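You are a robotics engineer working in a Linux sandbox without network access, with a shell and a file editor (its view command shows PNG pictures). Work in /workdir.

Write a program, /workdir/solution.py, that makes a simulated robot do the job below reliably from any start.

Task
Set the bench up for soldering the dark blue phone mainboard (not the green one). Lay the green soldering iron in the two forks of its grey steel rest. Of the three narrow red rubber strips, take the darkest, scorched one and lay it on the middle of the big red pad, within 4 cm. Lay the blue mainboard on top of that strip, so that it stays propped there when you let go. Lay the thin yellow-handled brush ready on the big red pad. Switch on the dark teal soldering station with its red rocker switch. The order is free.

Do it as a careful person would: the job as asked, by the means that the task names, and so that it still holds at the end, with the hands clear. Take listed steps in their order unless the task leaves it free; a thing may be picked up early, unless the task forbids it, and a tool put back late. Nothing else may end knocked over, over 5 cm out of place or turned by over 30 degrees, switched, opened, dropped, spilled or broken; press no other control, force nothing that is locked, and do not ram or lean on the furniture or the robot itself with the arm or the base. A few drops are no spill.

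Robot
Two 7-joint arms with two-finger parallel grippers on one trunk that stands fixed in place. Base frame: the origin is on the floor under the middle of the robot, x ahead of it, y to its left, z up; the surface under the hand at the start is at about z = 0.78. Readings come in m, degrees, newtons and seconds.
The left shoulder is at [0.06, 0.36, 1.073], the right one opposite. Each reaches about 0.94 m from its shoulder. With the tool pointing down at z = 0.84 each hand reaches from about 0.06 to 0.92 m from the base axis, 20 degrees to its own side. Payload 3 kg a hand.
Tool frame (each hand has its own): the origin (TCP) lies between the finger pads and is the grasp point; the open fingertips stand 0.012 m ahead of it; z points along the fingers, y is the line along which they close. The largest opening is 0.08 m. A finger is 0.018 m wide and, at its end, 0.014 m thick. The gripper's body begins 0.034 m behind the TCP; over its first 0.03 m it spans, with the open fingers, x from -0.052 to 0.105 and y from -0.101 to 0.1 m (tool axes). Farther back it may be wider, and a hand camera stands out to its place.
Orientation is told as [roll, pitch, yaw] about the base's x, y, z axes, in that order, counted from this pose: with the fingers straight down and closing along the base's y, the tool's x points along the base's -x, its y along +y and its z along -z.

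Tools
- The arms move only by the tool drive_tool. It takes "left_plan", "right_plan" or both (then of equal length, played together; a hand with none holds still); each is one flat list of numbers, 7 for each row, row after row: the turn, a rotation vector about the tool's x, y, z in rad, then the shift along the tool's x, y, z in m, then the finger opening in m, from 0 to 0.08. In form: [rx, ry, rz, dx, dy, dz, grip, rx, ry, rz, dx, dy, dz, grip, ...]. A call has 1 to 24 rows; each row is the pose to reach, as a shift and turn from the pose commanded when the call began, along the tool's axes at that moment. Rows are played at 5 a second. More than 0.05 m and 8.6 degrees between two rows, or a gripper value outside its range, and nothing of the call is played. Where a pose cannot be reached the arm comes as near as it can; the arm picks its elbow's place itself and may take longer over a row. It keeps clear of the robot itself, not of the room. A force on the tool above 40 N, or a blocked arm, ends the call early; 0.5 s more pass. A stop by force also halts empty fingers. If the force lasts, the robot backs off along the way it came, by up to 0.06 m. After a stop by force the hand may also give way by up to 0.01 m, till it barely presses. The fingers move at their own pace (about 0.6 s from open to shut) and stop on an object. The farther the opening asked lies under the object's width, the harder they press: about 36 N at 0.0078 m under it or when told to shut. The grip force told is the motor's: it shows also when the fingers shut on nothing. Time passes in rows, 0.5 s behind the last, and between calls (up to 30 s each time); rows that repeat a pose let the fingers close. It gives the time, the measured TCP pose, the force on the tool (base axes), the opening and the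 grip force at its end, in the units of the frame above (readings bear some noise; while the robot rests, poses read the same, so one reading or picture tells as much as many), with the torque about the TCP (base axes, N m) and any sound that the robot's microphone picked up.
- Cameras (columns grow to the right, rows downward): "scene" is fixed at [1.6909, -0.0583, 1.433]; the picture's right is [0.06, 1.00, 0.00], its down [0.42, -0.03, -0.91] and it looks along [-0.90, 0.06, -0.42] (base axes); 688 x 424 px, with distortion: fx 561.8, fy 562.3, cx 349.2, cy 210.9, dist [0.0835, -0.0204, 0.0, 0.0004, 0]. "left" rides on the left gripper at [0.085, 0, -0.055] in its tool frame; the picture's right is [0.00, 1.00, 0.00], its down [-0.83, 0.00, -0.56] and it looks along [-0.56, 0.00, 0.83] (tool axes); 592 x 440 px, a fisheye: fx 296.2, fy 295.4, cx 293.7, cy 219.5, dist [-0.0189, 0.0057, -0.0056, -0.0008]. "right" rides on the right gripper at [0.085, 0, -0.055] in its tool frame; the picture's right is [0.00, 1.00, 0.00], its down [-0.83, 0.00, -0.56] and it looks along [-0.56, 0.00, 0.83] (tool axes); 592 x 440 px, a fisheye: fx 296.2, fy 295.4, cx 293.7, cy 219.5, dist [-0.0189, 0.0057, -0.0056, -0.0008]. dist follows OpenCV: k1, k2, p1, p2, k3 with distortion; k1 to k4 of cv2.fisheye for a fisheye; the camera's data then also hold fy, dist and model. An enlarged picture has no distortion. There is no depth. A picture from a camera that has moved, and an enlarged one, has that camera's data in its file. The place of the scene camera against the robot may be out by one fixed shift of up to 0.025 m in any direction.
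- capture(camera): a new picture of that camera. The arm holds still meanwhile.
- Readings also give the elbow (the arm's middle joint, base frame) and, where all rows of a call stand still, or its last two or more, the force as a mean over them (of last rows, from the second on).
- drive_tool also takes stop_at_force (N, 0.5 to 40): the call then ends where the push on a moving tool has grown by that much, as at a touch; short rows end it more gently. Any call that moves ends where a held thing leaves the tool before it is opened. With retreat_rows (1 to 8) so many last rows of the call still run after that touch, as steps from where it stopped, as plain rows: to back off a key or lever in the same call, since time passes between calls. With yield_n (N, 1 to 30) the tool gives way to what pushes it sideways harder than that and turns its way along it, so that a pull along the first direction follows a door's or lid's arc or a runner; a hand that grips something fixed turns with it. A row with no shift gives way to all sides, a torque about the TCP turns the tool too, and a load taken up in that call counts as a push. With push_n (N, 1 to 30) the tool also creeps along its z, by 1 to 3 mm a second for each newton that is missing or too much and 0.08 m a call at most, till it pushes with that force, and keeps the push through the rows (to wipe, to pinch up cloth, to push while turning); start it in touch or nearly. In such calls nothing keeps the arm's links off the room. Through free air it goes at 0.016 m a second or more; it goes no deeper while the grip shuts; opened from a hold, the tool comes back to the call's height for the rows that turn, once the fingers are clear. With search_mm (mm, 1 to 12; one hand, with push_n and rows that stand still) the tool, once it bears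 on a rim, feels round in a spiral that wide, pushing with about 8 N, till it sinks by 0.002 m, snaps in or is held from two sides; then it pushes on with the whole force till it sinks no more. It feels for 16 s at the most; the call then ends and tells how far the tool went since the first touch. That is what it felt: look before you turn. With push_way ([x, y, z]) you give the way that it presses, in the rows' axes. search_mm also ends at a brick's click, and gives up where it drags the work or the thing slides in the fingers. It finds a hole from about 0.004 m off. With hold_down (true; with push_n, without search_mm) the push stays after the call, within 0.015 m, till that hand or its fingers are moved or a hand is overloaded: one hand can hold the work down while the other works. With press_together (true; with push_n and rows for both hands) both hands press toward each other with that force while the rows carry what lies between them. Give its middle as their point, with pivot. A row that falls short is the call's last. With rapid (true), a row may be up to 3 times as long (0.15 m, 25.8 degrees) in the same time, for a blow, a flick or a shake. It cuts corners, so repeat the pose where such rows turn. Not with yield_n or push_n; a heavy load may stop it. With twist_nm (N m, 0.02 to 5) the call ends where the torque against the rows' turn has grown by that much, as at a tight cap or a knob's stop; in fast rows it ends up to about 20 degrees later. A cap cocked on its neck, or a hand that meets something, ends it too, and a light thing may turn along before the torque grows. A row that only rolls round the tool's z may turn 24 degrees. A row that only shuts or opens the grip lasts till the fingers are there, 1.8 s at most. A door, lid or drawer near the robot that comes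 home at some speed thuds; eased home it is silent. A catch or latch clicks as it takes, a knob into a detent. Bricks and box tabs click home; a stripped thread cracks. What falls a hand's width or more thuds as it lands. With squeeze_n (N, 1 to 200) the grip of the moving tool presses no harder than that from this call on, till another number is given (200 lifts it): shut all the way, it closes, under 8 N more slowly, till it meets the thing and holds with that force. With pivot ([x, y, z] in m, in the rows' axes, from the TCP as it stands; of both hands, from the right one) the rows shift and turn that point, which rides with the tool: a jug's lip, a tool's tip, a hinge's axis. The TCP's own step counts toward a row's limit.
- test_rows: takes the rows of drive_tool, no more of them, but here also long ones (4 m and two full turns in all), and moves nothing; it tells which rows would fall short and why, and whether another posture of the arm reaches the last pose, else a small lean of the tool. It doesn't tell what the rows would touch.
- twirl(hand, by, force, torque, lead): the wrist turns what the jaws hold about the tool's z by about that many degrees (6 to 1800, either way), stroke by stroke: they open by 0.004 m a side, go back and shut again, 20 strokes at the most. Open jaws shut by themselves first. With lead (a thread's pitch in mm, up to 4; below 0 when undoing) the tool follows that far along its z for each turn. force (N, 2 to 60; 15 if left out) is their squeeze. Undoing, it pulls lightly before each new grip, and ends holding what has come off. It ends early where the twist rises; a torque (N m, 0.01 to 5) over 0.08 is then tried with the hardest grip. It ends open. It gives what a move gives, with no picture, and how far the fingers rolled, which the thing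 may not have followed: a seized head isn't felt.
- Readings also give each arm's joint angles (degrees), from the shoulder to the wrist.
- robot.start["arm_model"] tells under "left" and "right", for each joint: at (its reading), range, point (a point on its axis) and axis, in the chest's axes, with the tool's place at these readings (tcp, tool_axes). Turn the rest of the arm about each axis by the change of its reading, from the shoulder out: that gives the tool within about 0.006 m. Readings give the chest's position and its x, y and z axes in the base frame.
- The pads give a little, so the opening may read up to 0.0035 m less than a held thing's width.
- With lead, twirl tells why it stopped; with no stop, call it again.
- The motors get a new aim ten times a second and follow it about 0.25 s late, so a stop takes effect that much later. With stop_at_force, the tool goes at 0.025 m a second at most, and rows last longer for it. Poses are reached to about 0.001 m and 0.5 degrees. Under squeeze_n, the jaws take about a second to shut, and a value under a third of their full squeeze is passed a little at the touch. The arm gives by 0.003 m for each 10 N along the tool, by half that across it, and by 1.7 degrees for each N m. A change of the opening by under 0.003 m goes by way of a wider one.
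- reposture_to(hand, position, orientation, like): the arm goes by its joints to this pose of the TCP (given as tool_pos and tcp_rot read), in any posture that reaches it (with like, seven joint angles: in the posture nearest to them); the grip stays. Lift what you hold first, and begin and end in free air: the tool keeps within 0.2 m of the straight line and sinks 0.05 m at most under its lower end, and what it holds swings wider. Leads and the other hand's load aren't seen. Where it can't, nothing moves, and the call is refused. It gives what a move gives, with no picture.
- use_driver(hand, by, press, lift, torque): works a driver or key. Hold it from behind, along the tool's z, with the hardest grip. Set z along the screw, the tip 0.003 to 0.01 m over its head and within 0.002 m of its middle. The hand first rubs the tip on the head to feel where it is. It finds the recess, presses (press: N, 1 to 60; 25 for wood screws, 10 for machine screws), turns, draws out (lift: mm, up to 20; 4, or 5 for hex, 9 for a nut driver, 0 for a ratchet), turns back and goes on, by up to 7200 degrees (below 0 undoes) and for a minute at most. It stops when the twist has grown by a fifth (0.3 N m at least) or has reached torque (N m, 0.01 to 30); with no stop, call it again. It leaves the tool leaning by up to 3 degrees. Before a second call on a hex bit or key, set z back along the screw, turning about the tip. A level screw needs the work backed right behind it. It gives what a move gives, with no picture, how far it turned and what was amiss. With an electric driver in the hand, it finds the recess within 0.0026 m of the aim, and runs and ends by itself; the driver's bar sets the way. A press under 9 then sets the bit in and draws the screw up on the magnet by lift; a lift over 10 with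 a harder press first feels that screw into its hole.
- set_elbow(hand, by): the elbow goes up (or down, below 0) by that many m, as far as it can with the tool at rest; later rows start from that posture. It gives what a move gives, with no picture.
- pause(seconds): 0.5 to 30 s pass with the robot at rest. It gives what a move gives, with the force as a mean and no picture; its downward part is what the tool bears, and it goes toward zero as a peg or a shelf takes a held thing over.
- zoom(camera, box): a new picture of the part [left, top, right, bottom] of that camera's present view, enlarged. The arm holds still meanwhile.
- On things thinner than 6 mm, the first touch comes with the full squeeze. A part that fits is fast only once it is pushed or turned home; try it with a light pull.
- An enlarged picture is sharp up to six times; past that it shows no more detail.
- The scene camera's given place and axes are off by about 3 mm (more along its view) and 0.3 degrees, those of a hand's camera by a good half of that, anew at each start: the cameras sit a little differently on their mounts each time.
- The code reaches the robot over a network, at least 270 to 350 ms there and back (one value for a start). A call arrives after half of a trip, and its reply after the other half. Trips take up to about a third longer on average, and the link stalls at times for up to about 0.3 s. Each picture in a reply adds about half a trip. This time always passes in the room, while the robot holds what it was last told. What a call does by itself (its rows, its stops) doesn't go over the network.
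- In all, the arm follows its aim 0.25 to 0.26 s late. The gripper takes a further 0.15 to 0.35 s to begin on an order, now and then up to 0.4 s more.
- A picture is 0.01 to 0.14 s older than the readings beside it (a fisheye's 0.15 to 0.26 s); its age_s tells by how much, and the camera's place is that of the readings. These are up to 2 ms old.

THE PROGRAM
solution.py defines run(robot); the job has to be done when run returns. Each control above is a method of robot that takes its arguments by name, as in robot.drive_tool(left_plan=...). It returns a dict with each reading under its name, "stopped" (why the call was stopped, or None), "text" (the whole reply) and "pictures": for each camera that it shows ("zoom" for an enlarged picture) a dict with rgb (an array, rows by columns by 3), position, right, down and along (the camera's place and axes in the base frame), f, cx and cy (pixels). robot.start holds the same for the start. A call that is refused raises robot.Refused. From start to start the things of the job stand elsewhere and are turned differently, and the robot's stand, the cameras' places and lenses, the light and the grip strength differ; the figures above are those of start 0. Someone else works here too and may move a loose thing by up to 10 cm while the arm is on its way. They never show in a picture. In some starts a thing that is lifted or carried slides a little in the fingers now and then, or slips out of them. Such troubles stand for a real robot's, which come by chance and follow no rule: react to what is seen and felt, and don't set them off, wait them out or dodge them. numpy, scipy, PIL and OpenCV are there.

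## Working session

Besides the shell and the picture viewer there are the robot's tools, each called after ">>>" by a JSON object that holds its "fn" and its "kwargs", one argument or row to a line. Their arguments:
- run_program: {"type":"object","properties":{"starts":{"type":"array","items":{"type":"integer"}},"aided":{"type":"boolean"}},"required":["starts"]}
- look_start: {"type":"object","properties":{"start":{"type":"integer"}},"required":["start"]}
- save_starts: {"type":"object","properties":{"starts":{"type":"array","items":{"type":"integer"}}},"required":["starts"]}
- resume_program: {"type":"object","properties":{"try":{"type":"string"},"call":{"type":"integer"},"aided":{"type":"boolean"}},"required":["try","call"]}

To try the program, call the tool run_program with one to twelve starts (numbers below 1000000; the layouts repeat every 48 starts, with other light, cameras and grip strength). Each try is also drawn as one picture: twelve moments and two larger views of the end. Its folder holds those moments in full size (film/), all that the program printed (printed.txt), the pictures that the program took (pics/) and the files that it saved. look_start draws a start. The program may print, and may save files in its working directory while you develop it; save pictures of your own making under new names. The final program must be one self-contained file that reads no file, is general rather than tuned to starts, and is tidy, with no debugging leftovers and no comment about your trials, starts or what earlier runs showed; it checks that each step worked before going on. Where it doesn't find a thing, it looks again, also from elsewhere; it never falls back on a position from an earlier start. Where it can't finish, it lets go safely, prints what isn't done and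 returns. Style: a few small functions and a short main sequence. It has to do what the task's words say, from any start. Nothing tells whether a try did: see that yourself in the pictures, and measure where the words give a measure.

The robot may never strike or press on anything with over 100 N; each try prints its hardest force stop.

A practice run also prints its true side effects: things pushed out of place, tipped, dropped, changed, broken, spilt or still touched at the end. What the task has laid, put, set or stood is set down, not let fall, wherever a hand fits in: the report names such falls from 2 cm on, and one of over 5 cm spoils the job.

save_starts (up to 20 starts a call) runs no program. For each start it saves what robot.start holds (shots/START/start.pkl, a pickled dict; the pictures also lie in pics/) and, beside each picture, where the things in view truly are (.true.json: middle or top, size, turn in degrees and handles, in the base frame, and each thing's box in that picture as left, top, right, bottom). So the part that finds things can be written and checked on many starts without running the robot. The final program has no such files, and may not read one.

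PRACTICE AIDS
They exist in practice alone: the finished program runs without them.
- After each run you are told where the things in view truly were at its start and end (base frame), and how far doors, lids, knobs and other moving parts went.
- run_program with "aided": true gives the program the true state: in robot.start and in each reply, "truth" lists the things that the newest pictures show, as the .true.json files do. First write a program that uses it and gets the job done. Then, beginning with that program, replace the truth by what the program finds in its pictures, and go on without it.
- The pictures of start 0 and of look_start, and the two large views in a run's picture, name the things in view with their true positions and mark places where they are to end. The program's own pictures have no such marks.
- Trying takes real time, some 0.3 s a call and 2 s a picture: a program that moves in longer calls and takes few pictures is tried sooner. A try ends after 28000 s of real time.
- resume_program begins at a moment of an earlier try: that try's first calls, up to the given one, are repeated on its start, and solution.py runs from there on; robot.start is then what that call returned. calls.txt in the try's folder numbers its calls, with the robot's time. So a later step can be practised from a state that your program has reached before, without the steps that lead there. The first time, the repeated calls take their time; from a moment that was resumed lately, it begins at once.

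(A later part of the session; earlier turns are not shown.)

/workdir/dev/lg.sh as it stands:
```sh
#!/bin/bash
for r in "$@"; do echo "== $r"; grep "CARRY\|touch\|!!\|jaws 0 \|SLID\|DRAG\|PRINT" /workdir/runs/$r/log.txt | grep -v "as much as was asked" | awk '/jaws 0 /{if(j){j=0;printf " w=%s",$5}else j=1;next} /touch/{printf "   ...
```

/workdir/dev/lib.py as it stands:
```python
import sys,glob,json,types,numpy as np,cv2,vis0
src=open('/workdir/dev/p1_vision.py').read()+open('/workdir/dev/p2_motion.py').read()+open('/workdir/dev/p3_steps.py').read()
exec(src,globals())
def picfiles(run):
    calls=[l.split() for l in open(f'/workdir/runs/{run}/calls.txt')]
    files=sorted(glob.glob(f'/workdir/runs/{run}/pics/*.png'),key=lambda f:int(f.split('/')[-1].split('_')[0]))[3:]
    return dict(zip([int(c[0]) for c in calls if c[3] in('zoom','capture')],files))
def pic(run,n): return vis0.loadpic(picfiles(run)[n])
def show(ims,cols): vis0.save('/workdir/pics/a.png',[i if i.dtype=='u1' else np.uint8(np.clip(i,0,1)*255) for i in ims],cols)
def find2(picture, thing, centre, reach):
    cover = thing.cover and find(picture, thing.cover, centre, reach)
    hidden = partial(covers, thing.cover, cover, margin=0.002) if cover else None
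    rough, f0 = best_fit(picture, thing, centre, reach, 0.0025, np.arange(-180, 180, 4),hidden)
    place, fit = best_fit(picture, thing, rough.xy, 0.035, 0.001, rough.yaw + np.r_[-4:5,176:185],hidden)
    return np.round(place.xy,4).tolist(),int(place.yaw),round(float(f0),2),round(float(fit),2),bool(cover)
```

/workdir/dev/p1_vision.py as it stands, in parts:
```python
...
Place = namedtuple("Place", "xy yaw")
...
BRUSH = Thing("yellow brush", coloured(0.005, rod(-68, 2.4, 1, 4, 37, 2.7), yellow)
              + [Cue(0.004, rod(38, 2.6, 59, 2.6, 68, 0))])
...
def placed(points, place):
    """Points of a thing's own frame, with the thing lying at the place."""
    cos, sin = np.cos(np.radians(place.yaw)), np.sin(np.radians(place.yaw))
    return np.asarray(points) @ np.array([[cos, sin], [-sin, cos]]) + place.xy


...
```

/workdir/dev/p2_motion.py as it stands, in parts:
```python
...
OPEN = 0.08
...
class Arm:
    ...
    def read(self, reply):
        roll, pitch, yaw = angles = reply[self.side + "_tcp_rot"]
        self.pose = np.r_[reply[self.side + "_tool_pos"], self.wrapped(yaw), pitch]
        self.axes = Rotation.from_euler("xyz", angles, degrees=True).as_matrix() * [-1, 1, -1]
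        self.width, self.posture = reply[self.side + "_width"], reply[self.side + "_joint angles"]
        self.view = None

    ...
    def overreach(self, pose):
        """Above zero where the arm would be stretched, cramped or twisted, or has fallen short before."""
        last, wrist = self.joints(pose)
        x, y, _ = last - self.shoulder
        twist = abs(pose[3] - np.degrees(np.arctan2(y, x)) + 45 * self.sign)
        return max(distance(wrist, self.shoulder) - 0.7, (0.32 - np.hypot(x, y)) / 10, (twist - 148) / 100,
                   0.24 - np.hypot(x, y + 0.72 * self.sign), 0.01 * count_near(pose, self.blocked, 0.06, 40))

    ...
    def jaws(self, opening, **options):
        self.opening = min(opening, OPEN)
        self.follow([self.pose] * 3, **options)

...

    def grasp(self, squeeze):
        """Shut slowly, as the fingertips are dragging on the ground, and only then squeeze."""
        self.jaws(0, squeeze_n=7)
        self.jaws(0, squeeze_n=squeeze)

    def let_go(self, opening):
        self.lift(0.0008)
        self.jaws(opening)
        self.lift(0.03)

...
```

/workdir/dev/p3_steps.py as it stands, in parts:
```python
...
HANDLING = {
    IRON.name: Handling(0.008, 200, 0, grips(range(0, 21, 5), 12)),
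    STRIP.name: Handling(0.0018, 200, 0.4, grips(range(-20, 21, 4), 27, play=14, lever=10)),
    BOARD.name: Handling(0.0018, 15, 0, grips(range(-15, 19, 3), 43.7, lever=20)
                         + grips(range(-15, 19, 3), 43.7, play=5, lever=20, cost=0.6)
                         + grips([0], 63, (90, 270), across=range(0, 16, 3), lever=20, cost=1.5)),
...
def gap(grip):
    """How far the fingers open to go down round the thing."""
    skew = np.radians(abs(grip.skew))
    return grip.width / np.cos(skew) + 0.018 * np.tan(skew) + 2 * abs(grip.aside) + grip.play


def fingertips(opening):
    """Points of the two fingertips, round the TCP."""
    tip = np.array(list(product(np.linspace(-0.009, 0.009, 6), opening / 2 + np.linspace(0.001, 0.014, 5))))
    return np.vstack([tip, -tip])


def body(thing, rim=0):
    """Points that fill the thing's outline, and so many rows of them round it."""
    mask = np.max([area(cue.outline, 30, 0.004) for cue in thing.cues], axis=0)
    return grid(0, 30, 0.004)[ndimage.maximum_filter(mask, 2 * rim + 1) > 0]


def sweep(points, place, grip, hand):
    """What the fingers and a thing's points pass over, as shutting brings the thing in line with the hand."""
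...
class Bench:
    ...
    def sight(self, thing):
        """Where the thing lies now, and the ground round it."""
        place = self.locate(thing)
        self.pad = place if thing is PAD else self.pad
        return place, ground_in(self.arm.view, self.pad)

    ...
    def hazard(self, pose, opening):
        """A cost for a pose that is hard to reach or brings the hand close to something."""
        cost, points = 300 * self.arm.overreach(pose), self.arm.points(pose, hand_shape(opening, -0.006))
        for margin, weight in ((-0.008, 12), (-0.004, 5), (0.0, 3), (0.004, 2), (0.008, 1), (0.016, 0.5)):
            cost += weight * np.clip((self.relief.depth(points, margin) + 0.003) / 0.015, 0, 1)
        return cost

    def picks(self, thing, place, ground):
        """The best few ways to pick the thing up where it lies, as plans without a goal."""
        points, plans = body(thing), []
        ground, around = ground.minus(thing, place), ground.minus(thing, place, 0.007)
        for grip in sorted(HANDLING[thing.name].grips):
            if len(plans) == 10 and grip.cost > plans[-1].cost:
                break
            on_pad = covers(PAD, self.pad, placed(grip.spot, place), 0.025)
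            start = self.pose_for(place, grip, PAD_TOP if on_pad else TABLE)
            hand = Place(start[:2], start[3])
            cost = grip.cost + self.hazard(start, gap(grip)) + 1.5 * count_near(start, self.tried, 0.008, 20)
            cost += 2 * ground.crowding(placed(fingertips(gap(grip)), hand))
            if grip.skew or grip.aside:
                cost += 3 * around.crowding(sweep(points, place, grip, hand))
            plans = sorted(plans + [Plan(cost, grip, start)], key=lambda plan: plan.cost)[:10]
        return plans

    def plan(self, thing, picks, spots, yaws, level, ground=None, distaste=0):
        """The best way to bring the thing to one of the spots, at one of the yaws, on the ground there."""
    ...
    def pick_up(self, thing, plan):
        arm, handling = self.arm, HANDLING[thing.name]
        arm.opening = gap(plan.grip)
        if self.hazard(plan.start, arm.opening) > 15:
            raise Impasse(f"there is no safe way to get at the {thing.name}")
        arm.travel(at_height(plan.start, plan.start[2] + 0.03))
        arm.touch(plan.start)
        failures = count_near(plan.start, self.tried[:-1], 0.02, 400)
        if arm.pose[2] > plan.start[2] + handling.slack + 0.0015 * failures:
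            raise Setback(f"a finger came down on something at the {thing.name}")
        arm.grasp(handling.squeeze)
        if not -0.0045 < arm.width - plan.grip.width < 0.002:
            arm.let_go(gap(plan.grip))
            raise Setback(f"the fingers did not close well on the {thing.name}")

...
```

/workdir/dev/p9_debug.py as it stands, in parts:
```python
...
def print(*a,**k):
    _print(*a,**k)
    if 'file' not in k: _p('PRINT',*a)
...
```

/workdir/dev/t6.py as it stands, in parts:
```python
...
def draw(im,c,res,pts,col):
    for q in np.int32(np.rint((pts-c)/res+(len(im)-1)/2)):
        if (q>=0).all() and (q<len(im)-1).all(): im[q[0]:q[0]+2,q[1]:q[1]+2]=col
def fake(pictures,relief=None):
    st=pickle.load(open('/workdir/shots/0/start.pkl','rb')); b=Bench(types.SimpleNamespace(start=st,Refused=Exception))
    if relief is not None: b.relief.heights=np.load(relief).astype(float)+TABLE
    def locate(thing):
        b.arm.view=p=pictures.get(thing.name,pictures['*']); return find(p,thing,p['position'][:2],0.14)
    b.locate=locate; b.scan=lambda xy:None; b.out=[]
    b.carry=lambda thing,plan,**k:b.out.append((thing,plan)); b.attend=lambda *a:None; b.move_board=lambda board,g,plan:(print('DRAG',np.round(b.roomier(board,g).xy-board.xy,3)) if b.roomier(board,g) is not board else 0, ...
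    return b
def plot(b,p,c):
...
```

```bash
cd /workdir; bash dev/lg.sh 026_start29 026_start30 026_start34 026_start31 026_start54 | grep -v "not clear yet"; grep -n -B7 -A3 '!!.*40 N' runs/026_start30/log.txt | cut -c1-300
```

```text
== 026_start29
 81.3 #30 CARRY left soldering iron 4.22 ((0.0, 0.0), 0,0.012, 0.011) [0.318, -0.059, 0.8, -102.0, 0.0] [0.347, -0.204, 0.816, -91.0, 0.0] t[-0.2,-1.1,0.2] w=0.0108 t[0.7,-1.4,2.0]
 143.9 #53 SLID [0.355, 0.1455]
 153.5 #57 CARRY left scorched strip 2.53 ((0.008, 0.0), 180,0.027, 0.014) [0.348, 0.15, 0.8, 1.0, 0.0] [0.342, 0.032, 0.804, -82.0, 0.0] t[-0.4,-1.3,0.1] w=0.0252 t[-0.0,-0.1,4.4]
 189.9 #71 CARRY left blue mainboard 2.87 ((0.0, 0.0), 180,0.0437, 0.011) [0.405, 0.091, 0.8, -69.0, 0.0] [0.342, 0.023, 0.808, -81.0, 0.0] t[-1.1,0.1,0.0] w=0.0418 t[0.3,0.6,0.5]
 259.3 #98 CARRY left yellow brush 4.47 ((0.024, 0.0), 0, 0, 45, -0.024, 0.0063, 0.011) [0.833, 0.384, 0.792, -43.0, 0.0] [0.401, 0.095, 0.8, -12.0, 0.0]
 259.3 #98 PRINT brush_on_pad: 0.08596454263704277 is not a number from 0 to 0.08
 314.5 #118 CARRY left yellow brush 5.44 ((0.012, 0.0), 0, 12, -30, 0.012, 0.0072, 0.011) [0.86, 0.409, 0.794, -118.0, 12.0] [0.386, 0.105, 0.802, 8.0, 12.0] t[1.2,-0.5,0.3] w=0.0065 t[0.6,0.1,0.1] t[-0.2,-2.0,
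 420.7 #150 PRINT The bench is set up.

== 026_start30
 78.9 #30 CARRY left soldering iron 4.42 ((0.0, 0.0), 0,0.012, 0.011) [0.367, -0.06, 0.8, -102.0, 0.0] [0.396, -0.204, 0.816, -91.0, 0.0] t[0.3,-0.2,0.2] w=0.0106 t[0.0,-0.5,0.5]
 137.5 #53 SLID [0.4075, 0.1444]
 146.2 #57 CARRY left scorched strip 5.11 ((0.008, 0.0), 0,0.027, 0.014) [0.401, 0.149, 0.8, -181.0, 0.0] [0.393, 0.001, 0.804, -82.0, 0.0] t[-0.6,0.8,0.3] w=0.0252 t[-0.2,-0.6,1.2]
 183.6 #71 CARRY left blue mainboard 3.79 ((-0.012, 0.0), 180,0.0437, 0.011) [0.446, 0.096, 0.8, 26.0, 0.0] [0.394, -0.001, 0.808, -82.0, 0.0] t[0.2,0.0,0.2] w=0.0404 t[0.0,0.1,-0.3]
 252.7 #98 CARRY left yellow brush 6.56 ((0.024, 0.0), 180, 27, 45, 0.024, 0.0063, 0.011) [0.923, 0.333, 0.795, -192.0, 27.0] [0.447, 0.094, 0.803, -192.0, 27.0]
 252.7 #98 PRINT brush_on_pad: 0.08596454263704277 is not a number from 0 to 0.08
 306.8 #118 CARRY left yellow brush 8.06 ((0.024, 0.0), 180, 27, 45, 0.024, 0.0063, 0.011) [0.923, 0.333, 0.795, -192.0, 27.0] [0.447, 0.094, 0.803, -192.0, 27.0]
 306.8 #118 PRINT brush_on_pad: 0.08596454263704277 is not a number from 0 to 0.08
 359.0 #138 CARRY left yellow brush 8.63 ((0.012, 0.0), 180, 27, 45, 0.024, 0.0072, 0.011) [0.917, 0.343, 0.795, -192.0, 27.0] [0.435, 0.101, 0.803, -172.0, 27.0]
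 359.0 #138 PRINT brush_on_pad: 0.08719019439109946 is not a number from 0 to 0.08
 412.9 #158 CARRY left yellow brush 9.46 ((0.036, 0.0), 180, 27, 45, 0.024, 0.0055, 0.011) [0.93, 0.323, 0.795, -192.0, 27.0] [0.458, 0.091, 0.803, -192.0, 27.0]
 412.9 #158 PRINT brush_on_pad: 0.0847388908829861 is not a number from 0 to 0.08
 466.7 #178 CARRY left yellow brush 9.55 ((0.024, 0.0), 180, 27, 45, 0.024, 0.0063, 0.011) [0.923, 0.333, 0.795, -192.0, 27.0] [0.447, 0.102, 0.803, -172.0, 27.0]
 466.7 #178 PRINT brush_on_pad: 0.08596454263704277 is not a number from 0 to 0.08
 520.3 #198 CARRY left yellow brush 4.57 ((0.012, 0.0), 180, 27, 45, 0.012, 0.0072, 0.011) [0.918, 0.356, 0.795, -192.0, 27.0] [0.438, 0.096, 0.803, -192.0, 27.0] t[-0.5,-0.3,0.5] w=0.0
 545.1 #205 !! [0.917, 0.3551, 0.795] [0.0, 26.9, 168.2] 0.0636 stopped in row 3 (left hand): the force on the tool passed its limit at 40 N (the readings are from after 
 545.1 #205 PRINT brush_on_pad: stopped in row 3 (left hand): the force on the tool passed its limit at 40 N (the readings are from after the stop); the commanded pose is
 585.3 #223 CARRY left yellow brush 3.30 ((-0.012, 0.0), 180, 20, 30, 0.012, 0.0074, 0.011) [0.9, 0.373, 0.794, -187.0, 20.0] [0.411, 0.11, 0.802, -182.0, 20.0] t[-0.4,-0.3,0.4] w=0.0056 t[0.9,-0.1,0.7] t[-0.3,
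 720.5 #267 PRINT The bench is set up.

== 026_start34
 77.8 #30 CARRY left soldering iron 3.06 ((0.02, 0.0), 0,0.012, 0.011) [0.264, -0.031, 0.8, -101.0, 0.0] [0.297, -0.175, 0.816, -89.0, 0.0] t[0.6,-0.6,0.2] w=0.011 t[1.3,-0.8,0.5]
 114.6 #45 !! [0.2956, -0.2177, 1.1565] [0.1, 19.6, -90.0] 0.0798 None None [('left hand out of reach, approached as far as the arm can', 'row 5 (row 5: the arm would mee
 114.6 #45 PRINT strip_on_pad: a pose is out of reach
 161.0 #65 CARRY right blue mainboard 2.58 ((0.006, 0.0), 180,0.0437, 0.011) [0.276, 0.114, 0.8, 106.0, 0.0] [0.371, 0.133, 0.8, 178.0, 0.0] t[0.5,0.7,0.3] w=0.0421 t[0.2,0.4,1.2]
 237.2 #90 SLID [0.3062, 0.1944]
 251.3 #96 CARRY right scorched strip 2.96 ((0.008, 0.0), 0,0.027, 0.014) [0.3, 0.199, 0.8, 180.0, 0.0] [0.294, 0.084, 0.804, 88.0, 0.0] t[1.7,-0.2,0.2] w=0.0253 t[0.6,-0.3,1.4]
 291.6 #112 CARRY right blue mainboard 1.97 ((-0.003, 0.0), 180,0.0437, 0.011) [0.363, 0.135, 0.8, 179.0, 0.0] [0.292, 0.081, 0.808, 87.0, 0.0] t[-1.0,-0.8,0.1] w=0.0406 t[-0.2,0.4,-0.7]
 372.4 #145 CARRY left yellow brush 1.14 ((-0.012, 0.0), 180, 20, 0, 0.0, 0.0074, 0.011) [0.771, 0.434, 0.794, -44.0, 20.0] [0.336, 0.15, 0.802, 8.0, 20.0] t[1.1,-0.1,0.2] w=0.0063 t[-0.4,0.3,0.1] t[1.6,-0.1,1.
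 497.0 #188 PRINT The bench is set up.

== 026_start31
 160.4 #56 CARRY left soldering iron 0.62 ((0.01, 0.0), 0,0.012, 0.011) [0.266, -0.019, 0.8, -101.0, 0.0] [0.295, -0.164, 0.816, -91.0, 0.0] t[1.5,0.6,0.4] w=0.0106 t[0.9,0.1,1.5]
 235.5 #86 CARRY right blue mainboard 4.17 ((-0.009, 0.0), 0,0.0437, 0.011) [0.27, 0.145, 0.8, 74.0, 0.0] [0.373, 0.119, 0.8, 148.0, 0.0] t[-1.5,0.1,0.0] w=0.0403 t[0.7,0.4,0.1]
 295.9 #107 SLID [0.3071, 0.1953]
 309.3 #113 CARRY right scorched strip 3.58 ((0.008, 0.0), 0,0.027, 0.014) [0.3, 0.201, 0.8, 181.0, 0.0] [0.293, 0.085, 0.804, 98.0, 0.0] t[-0.4,0.6,0.1] w=0.0251 t[-0.9,0.0,1.2]
 344.0 #127 CARRY right blue mainboard 2.04 ((-0.009, 0.0), 180,0.0437, 0.011) [0.374, 0.119, 0.8, -31.0, 0.0] [0.291, 0.088, 0.808, 98.0, 0.0] t[0.2,-0.3,0.2] w=0.0405 t[-0.0,-0.0,1.4]
 427.9 #159 CARRY left yellow brush 3.31 ((-0.024, 0.0), 0, 12, 0, 0.0, 0.0068, 0.003) [0.593, 0.375, 0.794, -88.0, 12.0] [0.347, 0.154, 0.802, -172.0, 12.0] t[0.4,-0.3,0.3] w=0.0053 t[0.1,-0.2,0.2] t[0.9,-0.4,
 549.4 #201 PRINT The bench is set up.

== 026_start54
 83.1 #32 CARRY left soldering iron 4.47 ((0.01, 0.0), 0,0.012, 0.011) [0.314, -0.069, 0.8, -102.0, 0.0] [0.346, -0.213, 0.816, -91.0, 0.0] t[0.2,0.8,0.2] w=0.0106 t[0.9,-1.1,0.6]
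 125.8 #50 CARRY left blue mainboard 3.78 ((0.0, 0.0), 270,0.063, 0.011) [0.369, 0.106, 0.8, -99.0, 0.0] [0.425, 0.07, 0.8, 8.0, 0.0] t[0.5,-0.2,0.4] w=0.0606
 144.0 #56 !! [0.3816, 0.0968, 0.8233] [-0.1, 0.1, -75.7] 0.0483 stopped in row 7 (left hand): the held thing left the tool; the commanded pose is now the measured one No
 144.0 #56 PRINT strip_on_pad: stopped in row 7 (left hand): the held thing left the tool; the commanded pose is now the measured one
 162.5 #66 CARRY left blue mainboard 2.97 ((0.0, 0.0), 270,0.063, 0.011) [0.386, 0.09, 0.8, -95.0, 0.0] [0.425, 0.07, 0.8, -2.0, 0.0] t[-0.9,-0.5,0.5] w=0.0422
 183.8 #74 PRINT strip_on_pad: the fingers did not close well on the blue mainboard
 212.6 #85 SLID [0.3544, 0.145]
 222.0 #89 CARRY left blue mainboard 3.24 ((0.012, 0.0), 0,0.0437, 0.005) [0.399, 0.089, 0.8, -9.0, 0.0] [0.427, 0.089, 0.8, 8.0, 0.0] t[-0.3,0.9,0.6] w=0.0421 t[-0.3,-0.7,0.9]
 266.9 #106 CARRY left scorched strip 2.24 ((0.008, 0.0), 180,0.027, 0.014) [0.347, 0.15, 0.8, 1.0, 0.0] [0.344, 0.039, 0.804, -92.0, 0.0] t[0.6,-0.9,0.2] w=0.0254 t[0.8,0.1,1.6]
 305.7 #121 CARRY left blue mainboard 1.60 ((-0.009, 0.0), 0,0.0437, 0.011) [0.407, 0.088, 0.8, 8.0, 0.0] [0.343, 0.044, 0.808, -94.0, 0.0] t[-0.2,-0.8,0.2] w=0.0408
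 322.8 #128 !! [0.3843, 0.0728, 0.8275] [0.3, 0.2, -26.0] 0.0228 stopped in row 8 (left hand): the held thing left the tool; the commanded pose is now the measured one No
 322.8 #128 PRINT board_on_strip: stopped in row 8 (left hand): the held thing left the tool; the commanded pose is now the measured one
 340.5 #138 CARRY left blue mainboard 1.95 ((0.006, 0.0), 180,0.0437, 0.011) [0.421, 0.091, 0.8, -174.0, 0.0] [0.343, 0.044, 0.808, -94.0, 0.0] t[0.1,-0.1,0.3] w=0.0415 t[0.7,-0.2,1.6]
 403.6 #164 CARRY left yellow brush 1.40 ((0.018, 0.0), 0, 12, 0, 0.0, 0.0068, 0.011) [0.774, 0.137, 0.794, 78.0, 12.0] [0.392, 0.106, 0.802, 8.0, 12.0] t[0.6,-0.1,0.4]
 429.3 #170 !! [0.7744, 0.1367, 0.7941] [0.0, 11.8, 78.3] 0.0074 stopped in row 3 (left hand): the held thing left the tool; the commanded pose is now the measured one No
 429.3 #170 PRINT brush_on_pad: stopped in row 3 (left hand): the held thing left the tool; the commanded pose is now the measured one
 472.8 #191 CARRY left yellow brush 1.56 ((0.024, 0.0), 180, -12, 0, 0.0, 0.0063, 0.011) [0.774, 0.141, 0.794, -102.0, -12.0] [0.397, 0.107, 0.802, -172.0, -12.0] t[1.4,-0.1,-0.0] w=0.0066 t[-0.7,0.1,0.1] t[1.8
 560.0 #222 PRINT The bench is set up.

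191- 520.3 #198   fit yellow brush zoom [0.914, 0.3775] -57 0.85  
192- 520.3 #198   plan yellow brush 4.57 ((0.012, 0.0), 180, 27, 45)
193- 520.3 #198 CARRY left yellow brush 4.57 ((0.012, 0.0), 180, 27, 45, 0.012, 0.0072, 0.011) [0.918, 0.356, 0.795, -192.0, 27.0] [0.438, 0.096, 0.803, -192.0, 27.0]
194- 533.0 #199   at left [0.92, 0.36, 0.84, -192.1, 27.1] [4.0, 67.0, -8.0, 56.0, 20.0, 32.0, -204.0]
195- 538.5 #201 touch [0.9175, 0.3554, 0.7953, -191.9, 26.7] off [-0.5, -0.3, 0.5]
196- 540.6 #202 jaws 0 0.0494
197- 542.0 #203 jaws 0 0.0
198: 545.1 #205 !! [0.917, 0.3551, 0.795] [0.0, 26.9, 168.2] 0.0636 stopped in row 3 (left hand): the force on the tool passed its limit at 40 N (the readings are from after the stop); the commanded pose is now the measured one None [] [1.9, 71.4, -3.3, 53.7, 15.9, 29.2, -202.4]
199- 545.1 #205 PRINT brush_on_pad: stopped in row 3 (left hand): the force on the tool passed its limit at 40 N (the readings are from after the stop); the commanded pose is now the measured one
200- 548.2 #207   at left [0.92, 0.36, 0.83, -191.8, 26.9] [2.0, 67.0, -3.0, 57.0, 15.0, 30.0, -202.0]
201- 555.2 #209   at left [0.36, 0.04, 1.01, -195.1, 19.7] [38.0, -20.0, 11.0, 154.0, -15.0, 29.0, -134.0]
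```

View /workdir/runs/026_start30/film.png

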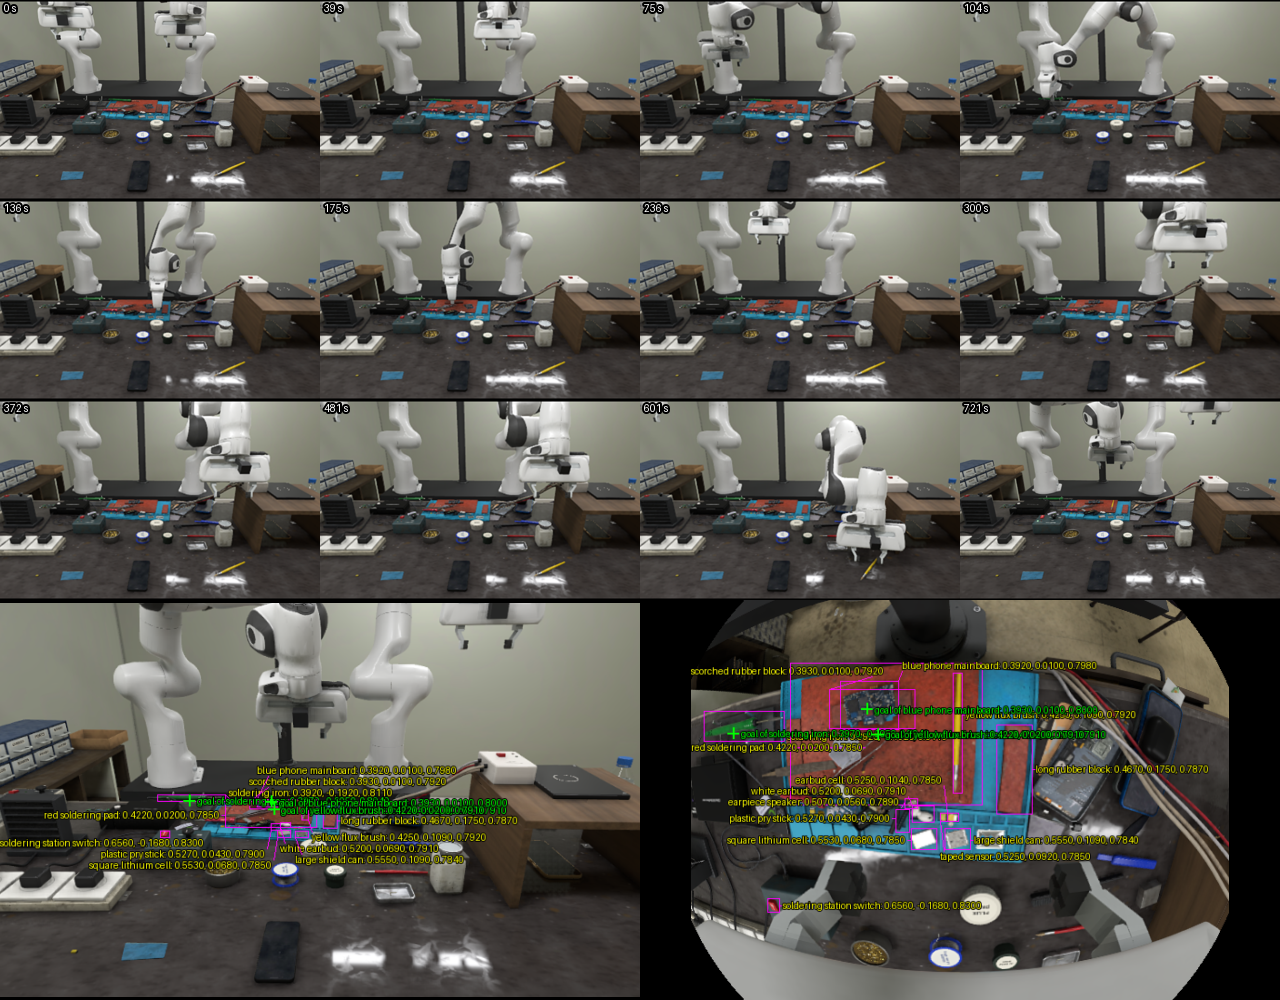

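```bash
cd /workdir; cat > dev/t35.py <<'E'
import glob,re,numpy as np
out=[]
for f in glob.glob('/workdir/runs/*/log.txt'):
    for l in open(f):
        if '  at ' in l or '!!' in l:
            m=re.findall(r'\[([-\d., ]+)\]',l)
            if not m: continue
            q=[float(x) for x in m[-1].split(',')]
            if len(q)==7 and q[3]<54: out.append((q[3],f.split('/')[-2],'reach' in l,m[0],m[-1]))
for o in sorted(out)[:14]: print(o)
print(len(out))
E
python dev/t35.py; grep '!!' runs/026_start34/log.txt | head -1 | cut -c1-600; cat dev/t16.py | head -30; grep -n "fit yellow brush zoom" runs/026_start{29,30}/log.txt | cut -c1-110
```

```text
(19.8, '016_start3', True, '0.6779, -0.0178, 1.1597', '-142.2, -64.3, 96.9, 19.8, 94.9, 119.9, 70.5')
(20.3, '016_start3', True, '0.6786, -0.0185, 1.1567', '-141.8, -64.5, 96.8, 20.3, 94.7, 119.8, 70.2')
(21.8, '016_start3', True, '0.6766, 0.0268, 1.1573', '-143.3, -63.7, 96.3, 21.8, 91.2, 125.7, 51.8')
(21.9, '016_start11', True, '0.7466, 0.4553, 1.1014', '-1.6, 58.1, -15.8, 21.9, 4.8, 118.6, -25.8')
(22.4, '016_start3', True, '0.6762, -0.0188, 1.1641', '-140.2, -65.1, 89.9, 22.4, 100.5, 121.4, 70.0')
(22.4, '016_start3', True, '0.6767, -0.0175, 1.1664', '-144.5, -73.8, 47.2, 22.4, 147.7, 128.0, 74.2')
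(22.5, '016_start11', True, '0.7407, 0.5006, 1.0889', '-15.8, 58.4, 9.0, 22.5, -1.2, 117.9, 19.7')
(22.6, '016_start11', True, '0.7475, 0.4553, 1.0987', '-1.5, 58.0, -15.8, 22.6, 4.8, 118.1, -25.8')
(22.7, '016_start3', True, '0.6768, -0.0167, 1.1641', '-140.3, -63.2, 98.3, 22.7, 91.8, 120.0, 69.3')
(22.7, '016_start3', True, '0.6777, -0.0183, 1.162', '-145.9, -55.7, 143.2, 22.7, 50.6, 112.7, 71.6')
(23.3, '010_start0', True, '0.4774, -0.5017, 1.4927', '-13.1, 16.8, -11.8, 23.3, 5.3, 140.0, -20.3')
(23.3, '016_start3', True, '0.6751, -0.0186, 1.1665', '-139.9, -67.0, 80.4, 23.3, 109.9, 123.4, 70.2')
(23.4, '016_start11', True, '0.7366, 0.4998, 1.1025', '-12.6, 56.7, -4.2, 23.4, 9.6, 118.7, 17.6')
(23.4, '016_start11', True, '0.7399, 0.5008, 1.0922', '-15.2, 57.6, 6.0, 23.4, 1.2, 117.7, 19.1')
94
 114.6 #45 !! [0.2956, -0.2177, 1.1565] [0.1, 19.6, -90.0] 0.0798 None None [('left hand out of reach, approached as far as the arm can', 'row 5 (row 5: the arm would meet the other arm; short by 0.004 m and 0.0 degrees)')] [46.5, 31.0, 35.8, 65.2, -21.6, 108.0, -12.0]
from t6 import *
import sys
ims=[]
for R in [f'018_start{s}' for s in(9,11)]+[f'016_start{s}' for s in(5,)]+[f'021_start{s}' for s in (3,4,8,12)]+[f'023_start{s}' for s in (4,8,13,17,18,19)]:
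    ls=[l for l in open(f'../runs/{R}/log.txt') if 'CARRY' in l and 'brush' in l]
    if not ls: continue
    k=int(ls[0].split()[1][1:]); p=pic(R,k)
    b=fake({'*':p},f'../runs/{R}/relief.npy'); b.pad=Place(np.array([0.322,0.02]),-92); t0=time.time()
    place,g=b.sight(BRUSH); P=b.picks(BRUSH,place,g); print(R,'%.1fs'%(time.time()-t0),'was',ls[0].split('brush')[1].split('[')[0])
    for q in P[:3]: print('  %.2f'%q.cost,tuple(q.grip)[1:],np.round(q.start,3).tolist(),'hazard %.2f over %.3f'%(b.hazard(q.start,gap(q.grip)),b.arm.overreach(q.start)))
    q=P[0]; c=place.xy; res=0.0008; im=plot(b,p,c); hand=Place(q.start[:2],q.start[3])
    if q.grip.skew or q.grip.aside: draw(im,c,res,sweep(body(BRUSH),place,q.grip,hand)[::3],(0,1,1))
    draw(im,c,res,placed(fingertips(gap(q.grip)),hand),(1,1,0)); ims.append(im[50:350,50:350])
show(ims,4)
runs/026_start29/log.txt:95: 235.3 #87   fit yellow brush zoom [0.849, 0.4265] -88 0.87  
runs/026_start29/log.txt:101: 259.3 #98   fit yellow brush zoom [0.849, 0.4255] -88 0.87  
runs/026_start29/log.txt:113: 290.4 #107   fit yellow brush zoom [0.849, 0.4255] -88 0.88  
runs/026_start29/log.txt:119: 314.5 #118   fit yellow brush zoom [0.849, 0.4265] -88 0.88  
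runs/026_start29/log.txt:134: 379.2 #136   fit yellow brush zoom [0.3689, 0.1037] 8 0.85  
runs/026_start29/log.txt:157: 420.7 #150   fit yellow brush zoom [0.3699, 0.1027] 8 0.84  
runs/026_start30/log.txt:95: 229.9 #87   fit yellow brush zoom [0.915, 0.377] -57 0.86  
runs/026_start30/log.txt:101: 252.7 #98   fit yellow brush zoom [0.915, 0.3765] -57 0.86  
runs/026_start30/log.txt:113: 284.3 #107   fit yellow brush zoom [0.915, 0.3765] -57 0.86  
runs/026_start30/log.txt:119: 306.8 #118   fit yellow brush zoom [0.915, 0.3765] -57 0.86  
runs/026_start30/log.txt:131: 336.2 #127   fit yellow brush zoom [0.915, 0.3765] -57 0.86  
runs/026_start30/log.txt:137: 359.0 #138   fit yellow brush zoom [0.915, 0.3765] -57 0.86  
runs/026_start30/log.txt:149: 390.2 #147   fit yellow brush zoom [0.915, 0.3765] -57 0.86  
runs/026_start30/log.txt:155: 412.9 #158   fit yellow brush zoom [0.915, 0.3765] -57 0.86  
runs/026_start30/log.txt:167: 444.0 #167   fit yellow brush zoom [0.915, 0.3765] -57 0.86  
runs/026_start30/log.txt:173: 466.7 #178   fit yellow brush zoom [0.915, 0.3765] -57 0.86  
runs/026_start30/log.txt:185: 497.7 #187   fit yellow brush zoom [0.915, 0.3765] -57 0.86  
runs/026_start30/log.txt:191: 520.3 #198   fit yellow brush zoom [0.914, 0.3775] -57 0.85  
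runs/026_start30/log.txt:206: 562.6 #212   fit yellow brush zoom [0.9105, 0.3775] -37 0.83  
runs/026_start30/log.txt:212: 585.3 #223   fit yellow brush zoom [0.911, 0.3775] -37 0.83  
runs/026_start30/log.txt:229: 651.9 #242   fit yellow brush zoom [0.4236, 0.1098] -2 0.87  
runs/026_start30/log.txt:261: 720.5 #267   fit yellow brush zoom [0.4246, 0.1098] -2 0.86  
```

```bash
cd /workdir; python - <<'E'
p='dev/p3_steps.py'; s=open(p).read()
s=s.replace('''        for grip in sorted(HANDLING[thing.name].grips):
''','''        for grip in sorted(grip for grip in HANDLING[thing.name].grips if gap(grip) <= OPEN):
''')
s=s.replace('''            arm.let_go(gap(plan.grip))
''','')
open(p,'w').write(s)
E
cat > dev/t16.py <<'E'
from t6 import *
import sys,re
ims=[]
for R in sys.argv[1:]:
    L=list(open(f'../runs/{R}/log.txt')); ls=[l for l in L if 'CARRY' in l and 'brush' in l]
    if not ls: continue
    k=int(ls[0].split()[1][1:]); p=pic(R,k)
    b=fake({'*':p},f'../runs/{R}/relief.npy'); b.pad=Place(np.array(eval(re.search(r'\[.*?\]',[l for l in L if 'fit big red pad zoom' in l][-1]).group(0))),-92); t0=time.time()
    place,g=b.sight(BRUSH); P=b.picks(BRUSH,place,g); print(R,'%.1fs'%(time.time()-t0),'was',ls[0].split('brush')[1].split('[')[0])
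    for q in P[:2]: print('  %.2f'%q.cost,[np.round(v,3).tolist() for v in tuple(q.grip)[1:]],np.round(q.start,3).tolist(),'hazard %.2f over %.3f'%(b.hazard(q.start,gap(q.grip)),b.arm.overreach(q.start)))
    q=P[0]; c=place.xy; res=0.0008; im=plot(b,p,c); hand=Place(q.start[:2],q.start[3])
    if q.grip.skew or q.grip.aside: draw(im,c,res,sweep(body(BRUSH),place,q.grip,hand)[::3],(0,1,1))
    draw(im,c,res,placed(fingertips(gap(q.grip)),hand),(1,1,0)); ims.append(im[50:350,50:350])
show(ims,4)
E
cd dev; python t16.py 026_start{29,30,35,50} 025_start{53,51,57,59}
```

```text
026_start29 6.4s was  4.47 ((0.024, 0.0), 0, 0, 45, -0.024, 0.0063, 0.011) 
  4.95 [[0.048, 0.0], 0, 0, 45, -0.012, 0.005, 0.011] [0.842, 0.37, 0.792, -43.0, 0.0] hazard 0.50 over 0.000
  5.04 [[0.012, 0.0], 0, 12, -30, 0.0, 0.007, 0.011] [0.849, 0.415, 0.794, -118.0, 12.0] hazard 3.50 over 0.000
026_start30 6.3s was  6.56 ((0.024, 0.0), 180, 27, 45, 0.024, 0.0063, 0.011) 
  9.56 [[0.012, 0.0], 180, 27, 45, 0.012, 0.007, 0.011] [0.918, 0.355, 0.795, -192.0, 27.0] hazard 0.83 over 0.001
  9.57 [[0.024, 0.0], 0, -27, 15, -0.024, 0.006, 0.011] [0.911, 0.339, 0.795, -42.0, -27.0] hazard 6.45 over 0.009
026_start35 2.1s was  1.73 ((-0.024, 0.0), 0, -27, 0, 0.0, 0.0068, 0.011) 
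  0.87 [[-0.024, 0.0], 0, -27, 0, 0.0, 0.007, 0.011] [0.854, 0.188, 0.795, -78.0, -27.0] hazard 0.10 over 0.000
  1.02 [[-0.03, 0.0], 0, -27, 0, 0.0, 0.007, 0.011] [0.853, 0.194, 0.795, -78.0, -27.0] hazard 0.10 over 0.000
026_start50 2.2s was  2.52 ((0.0, 0.0), 0, 20, 30, 0.0, 0.008, 0.011) 
  1.63 [[0.006, 0.0], 0, 12, 30, 0.0, 0.008, 0.011] [0.826, 0.331, 0.794, -89.0, 12.0] hazard 0.04 over 0.000
  1.63 [[0.006, 0.0], 180, -12, 30, 0.0, 0.008, 0.011] [0.826, 0.331, 0.794, 91.0, -12.0] hazard 0.04 over 0.000
025_start53 5.4s was  4.23 ((-0.006, 0.0), 0, 27, 45, 0.0, 0.0077, 0.011) 
  3.52 [[-0.006, 0.0], 0, 27, 45, 0.0, 0.008, 0.011] [0.911, 0.298, 0.795, -186.0, 27.0] hazard 0.00 over 0.000
  3.60 [[0.0, 0.0], 0, 27, 45, -0.012, 0.008, 0.011] [0.908, 0.315, 0.795, -186.0, 27.0] hazard 0.00 over 0.000
025_start51 6.6s was  7.19 ((0.0, 0.0), 0, 0, 30, -0.024, 0.008, 0.011) 
  6.55 [[0.0, 0.0], 0, 0, 30, -0.024, 0.008, 0.011] [0.826, 0.51, 0.792, -21.0, 0.0] hazard 3.50 over 0.000
  6.94 [[0.036, 0.0], 0, -12, 30, 0.0, 0.005, 0.011] [0.857, 0.504, 0.794, -21.0, -12.0] hazard 3.50 over 0.000
025_start57 6.6s was  5.51 ((0.036, 0.0), 0, 0, 30, -0.024, 0.0055, 0.011) 
  4.80 [[0.006, 0.0], 0, 0, -30, 0.0, 0.008, 0.011] [0.839, 0.419, 0.792, -104.0, 0.0] hazard 3.50 over 0.000
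  4.81 [[0.048, 0.0], 0, 0, 30, -0.012, 0.005, 0.011] [0.842, 0.37, 0.792, -44.0, 0.0] hazard 0.31 over 0.000
025_start59 7.6s was  11.95 ((0.06, 0.0), 0, 20, 0, -0.012, 0.0054, 0.011) 
  8.26 [[0.06, 0.0], 0, 20, 0, -0.012, 0.005, 0.011] [0.751, 0.459, 0.794, 0.0, 20.0] hazard 3.63 over 0.000
  8.26 [[0.06, 0.0], 180, -20, 0, 0.012, 0.005, 0.011] [0.751, 0.459, 0.794, -180.0, -20.0] hazard 3.63 over 0.000
```

View /workdir/pics/a.png

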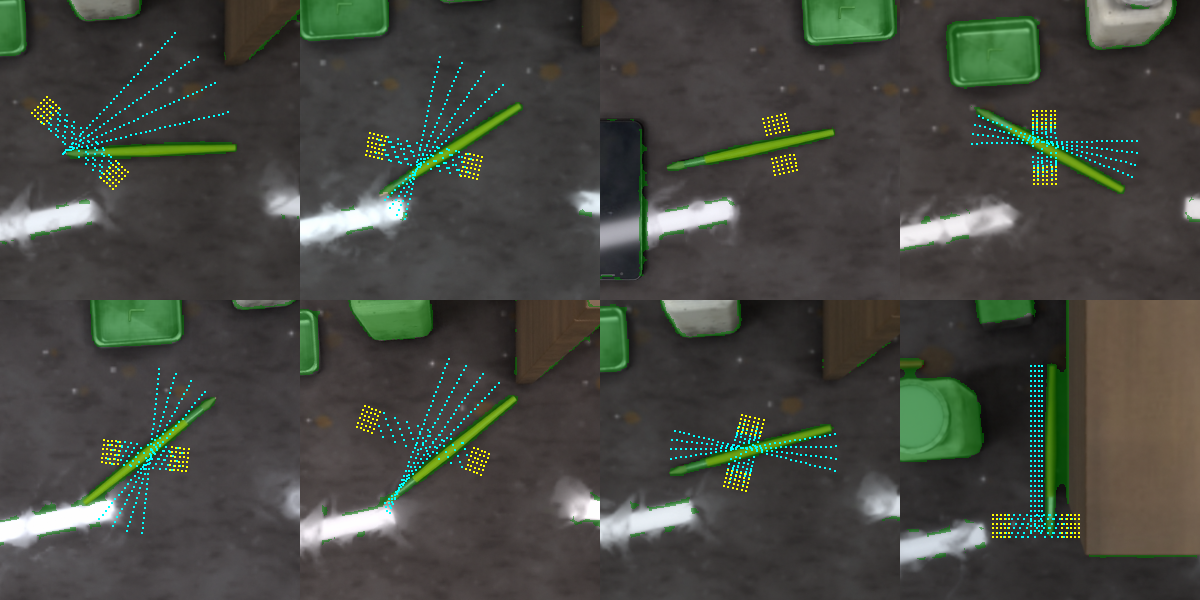

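```bash
cd /workdir; python - <<'E'
p='dev/p2_motion.py'; s=open(p).read()
s=s.replace('''    def grasp(self, squeeze):
        """Shut slowly, as the fingertips are dragging on the ground, and only then squeeze."""
        self.jaws(0, squeeze_n=7)
        self.jaws(0, squeeze_n=squeeze)
''','''    def grasp(self, width, squeeze):
        """Shut slowly to the width, as the fingertips are dragging on the ground, and only then squeeze."""
        for _ in range(6):
            self.jaws(0, squeeze_n=7)
            if self.width < width + 0.004:
                break
        self.jaws(0, squeeze_n=squeeze)
''')
s=s.replace("self.shoulder) - 0.7, (0.32","self.shoulder) - 0.705, (0.32")
open(p,'w').write(s)
p='dev/p3_steps.py'; s=open(p).read()
s=s.replace("arm.grasp(handling.squeeze)","arm.grasp(plan.grip.width, handling.squeeze)")
open(p,'w').write(s)
E
sed -n 1,45p runs/026_start31/log.txt | cut -c1-130; grep -v "  at " runs/026_start54/log.txt | awk '$1>120 && $1<225' | cut -c1-150
```

```text
   2.1 #1   at right [0.58, -0.2, 1.2, 0.0, 0.0] [12.0, -4.0, 5.0, 104.0, 0.0, 80.0, 17.0]
   4.8 #2 PARKED right [0.48, -0.5, 1.2, -0.1, 0.0] [8.0, -23.0, -22.0, 122.0, -9.0, 80.0, -10.0]
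  12.3 #4   at left [0.49, -0.14, 1.1, -179.9, 20.3] [28.0, 14.0, 27.0, 102.0, -27.0, 56.0, -113.0]
  15.2 #6   at left [0.49, -0.1, 1.1, -179.6, 19.8] [25.0, 6.0, 26.0, 111.0, -23.0, 53.0, -117.0]
  15.2 #7   fit station's switch wide [0.5565, -0.1165] -1 0.82  
  21.0 #8   at left [0.34, -0.02, 1.1, -180.3, 20.0] [30.0, -22.0, 27.0, 138.0, -9.0, 50.0, -119.0]
  24.0 #10   at left [0.34, 0.02, 1.1, -180.1, 20.0] [32.0, -29.0, 22.0, 146.0, -7.0, 49.0, -124.0]
  24.0 #11   fit big red pad wide [0.3215, 0.071] -92 0.70  
  24.0 #11   fit blue mainboard wide [0.2735, 0.155] 75 0.67  
  24.0 #11   fit scorched strip wide [0.361, 0.1935] -1 0.76 M 
  24.0 #11   fit blue mainboard wide [0.2735, 0.155] 75 0.67  
  24.0 #11   fit soldering iron wide [0.27, -0.0085] -101 0.74  
  24.0 #11   fit iron's rest wide [0.5545, 0.2435] 78 0.45  
  39.4 #12   at left [0.52, 0.22, 1.1, -179.9, 20.2] [22.0, -22.0, -4.0, 144.0, -12.0, 40.0, -154.0]
  42.2 #14   at left [0.52, 0.28, 1.1, -180.1, 19.9] [20.0, -25.0, -9.0, 145.0, -12.0, 40.0, -160.0]
  42.2 #15   fit yellow brush wide [0.5965, 0.3535] -88 0.86  
  48.4 #16   at left [0.7, 0.25, 1.1, -179.9, 19.9] [22.0, 7.0, -12.0, 112.0, -3.0, 42.0, -168.0]
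  51.3 #18   at left [0.7, 0.3, 1.1, -180.1, 19.9] [19.0, 6.0, -13.0, 114.0, -2.0, 41.0, -173.0]
  57.6 #20   at left [0.26, 0.05, 1.01, -165.1, 20.2] [35.0, -34.0, 30.0, 160.0, -5.0, 45.0, -100.0]
  57.6 #21   fit big red pad zoom [0.3215, 0.07] -92 0.72  
  61.4 #22   at left [0.26, 0.05, 1.01, -165.0, 19.8] [35.0, -33.0, 29.0, 160.0, -5.0, 45.0, -101.0]
  61.4 #23   fit big red pad zoom [0.3225, 0.07] -92 0.73  
  70.0 #25   at left [0.38, 0.09, 1.01, 14.7, 19.6] [-6.0, -13.0, 39.0, 137.0, 24.0, 68.0, 35.0]
  70.0 #26   fit big red pad zoom [0.32, 0.0685] -92 0.73  
  70.0 #26 camera error left [-0.00140152 -0.00040092]
  74.0 #27   at left [0.44, 0.1, 1.1, 15.2, 20.1] [-8.0, -9.0, 35.0, 121.0, 18.0, 83.0, 36.0]
  74.0 #28   fit iron's rest wide [0.2134, 0.0527] 93 0.43  
  81.0 #29   at left [0.27, 0.07, 1.01, 14.8, 19.9] [1.0, -31.0, 43.0, 149.0, 38.0, 73.0, 35.0]
  81.0 #30   fit iron's rest zoom [0.3324, -0.0563] 3 0.17  
  86.2 #31   at left [0.46, 0.02, 1.1, 15.3, 20.0] [-7.0, 4.0, 43.0, 109.0, 13.0, 80.0, 48.0]
  86.2 #32   fit iron's rest wide [0.214, 0.102] -90 0.48  
  92.6 #33   at left [0.27, 0.12, 1.01, 14.8, 20.0] [-0.0, -38.0, 39.0, 154.0, 37.0, 77.0, 29.0]
  92.6 #34   fit iron's rest zoom [0.2015, 0.1885] -91 0.25  
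  98.2 #35   at left [0.48, 0.3, 1.1, 14.8, 20.0] [-18.0, -11.0, 22.0, 124.0, 10.0, 86.0, 15.0]
  98.2 #36   fit iron's rest wide [0.258, 0.3435] -91 0.50  
 104.8 #37   at left [0.31, 0.36, 1.01, 15.3, 20.1] [-18.0, -39.0, 15.0, 160.0, 12.0, 78.0, 3.0]
 104.8 #38   fit iron's rest zoom [0.2615, 0.34] -105 0.46  
 110.5 #39   at left [0.64, 0.27, 1.1, 14.8, 20.0] [-13.0, 19.0, 23.0, 88.0, 1.0, 92.0, 25.0]
 110.5 #40   fit iron's rest wide [0.6575, 0.184] -103 0.43  
 115.9 #41   at left [0.72, 0.2, 1.01, 15.0, 20.3] [-5.0, 42.0, 24.0, 68.0, -6.0, 91.0, 32.0]
 115.9 #42   fit iron's rest zoom [0.6915, 0.1515] 13 0.28  
 121.5 #43   at left [0.6, -0.09, 1.1, 30.2, 19.8] [18.0, 39.0, 27.0, 61.0, 2.0, 90.0, 71.0]
 121.5 #44   fit iron's rest wide [0.7035, -0.361] 114 0.43  
 133.8 #46   at left [0.59, -0.27, 1.01, -195.0, 19.8] [29.0, 58.0, 46.0, 56.0, -55.0, 68.0, -124.0]
 133.8 #47   fit iron's rest zoom [0.698, -0.4005] 17 0.30  
 121.0 #48   fit big red pad zoom [0.371, 0.0195] -92 0.77  
 121.0 #48   fit blue mainboard zoom [0.3685, 0.106] -7 0.73  
 125.8 #50   fit blue mainboard zoom [0.3685, 0.107] -7 0.70  
 125.8 #50   fit scorched strip zoom [0.409, 0.144] -2 0.84 M 
 125.8 #50   plan scorched strip 10.45 ((0.016, 0.0), 0, 0, 0)
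 125.8 #50   fit blue mainboard zoom [0.369, 0.1065] -9 0.71  
 125.8 #50   plan scorched strip 2.15 ((0.008, 0.0), 0, 0, 0)
 125.8 #50   plan blue mainboard 3.78 ((0.0, 0.0), 270, 0, 0)
 125.8 #50 CARRY left blue mainboard 3.78 ((0.0, 0.0), 270, 0, 0, 0.0, 0.063, 0.011) [0.369, 0.106, 0.8, -99.0, 0.0] [0.425, 0.07, 0.8, 8.0, 0.0]
 138.4 #53 touch [0.3695, 0.1063, 0.8004, -99.0, -0.1] off [0.5, -0.2, 0.4]
 140.3 #54 jaws 0 0.0612
 141.8 #55 jaws 0 0.0606
 144.0 #56 !! [0.3816, 0.0968, 0.8233] [-0.1, 0.1, -75.7] 0.0483 stopped in row 7 (left hand): the held thing left the tool; the commanded pose is now
 144.0 #56 PRINT strip_on_pad: stopped in row 7 (left hand): the held thing left the tool; the commanded pose is now the measured one
 150.6 #60 jaws 0.006 0.0088
 157.8 #64   fit big red pad zoom [0.371, 0.0195] -92 0.77  
 157.8 #64   fit blue mainboard zoom [0.385, 0.0895] -5 0.73  
 162.5 #66   fit blue mainboard zoom [0.3855, 0.09] -5 0.71  
 162.5 #66   fit scorched strip zoom [0.409, 0.144] -2 0.86 M 
 162.5 #66   plan scorched strip 6.06 ((0.004, 0.0), 0, 0, 0)
 162.5 #66   fit blue mainboard zoom [0.3856, 0.0903] -5 0.70  
 162.5 #66   plan scorched strip 2.15 ((0.008, 0.0), 0, 0, 0)
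 162.5 #66   plan blue mainboard 2.97 ((0.0, 0.0), 270, 0, 0)
 162.5 #66 CARRY left blue mainboard 2.97 ((0.0, 0.0), 270, 0, 0, 0.0, 0.063, 0.011) [0.386, 0.09, 0.8, -95.0, 0.0] [0.425, 0.07, 0.8, -2.0, 0.0]
 176.4 #69 touch [0.3847, 0.0898, 0.8005, -94.9, 0.1] off [-0.9, -0.5, 0.5]
 177.8 #70 jaws 0 0.0613
 179.3 #71 jaws 0 0.0422
 182.2 #73 jaws 0.074 0.0734
 183.8 #74 PRINT strip_on_pad: the fingers did not close well on the blue mainboard
 190.4 #78   fit big red pad zoom [0.371, 0.0185] -92 0.77  
 190.4 #78   fit blue mainboard zoom [0.388, 0.091] -9 0.73  
 195.4 #80   fit blue mainboard zoom [0.3875, 0.0915] -9 0.71  
 195.4 #80   fit scorched strip zoom [0.409, 0.144] -2 0.86 M 
 195.4 #80   plan scorched strip 4.90 ((0.008, 0.0), 180, 0, 0)
 195.4 #80   fit blue mainboard zoom [0.3881, 0.0913] -9 0.71  
 195.4 #80   plan scorched strip 2.16 ((0.008, 0.0), 0, 0, 0)
 195.4 #80   plan blue mainboard 4.70 ((0.0, 0.015), 270, 0, 0)
 212.6 #85 SLID [0.3544, 0.145]
 216.9 #87   fit big red pad zoom [0.371, 0.0185] -92 0.77  
 216.9 #87   fit blue mainboard zoom [0.387, 0.091] -9 0.73  
 222.0 #89   fit blue mainboard zoom [0.3869, 0.0915] -9 0.71  
 222.0 #89   fit scorched strip zoom [0.3554, 0.1465] -180 0.88 M 
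 222.0 #89   plan scorched strip 5.16 ((0.008, 0.0), 180, 0, 0)
 222.0 #89   fit blue mainboard zoom [0.3871, 0.0913] -9 0.71  
 222.0 #89   plan scorched strip 2.03 ((0.004, 0.0), 0, 0, 0)
 222.0 #89   plan blue mainboard 3.24 ((0.012, 0.0), 0, 0, 0)
 222.0 #89 CARRY left blue mainboard 3.24 ((0.012, 0.0), 0, 0, 0, 0.0, 0.0437, 0.005) [0.399, 0.089, 0.8, -9.0, 0.0] [0.427, 0.089, 0.8, 8.0, 0.0]
```

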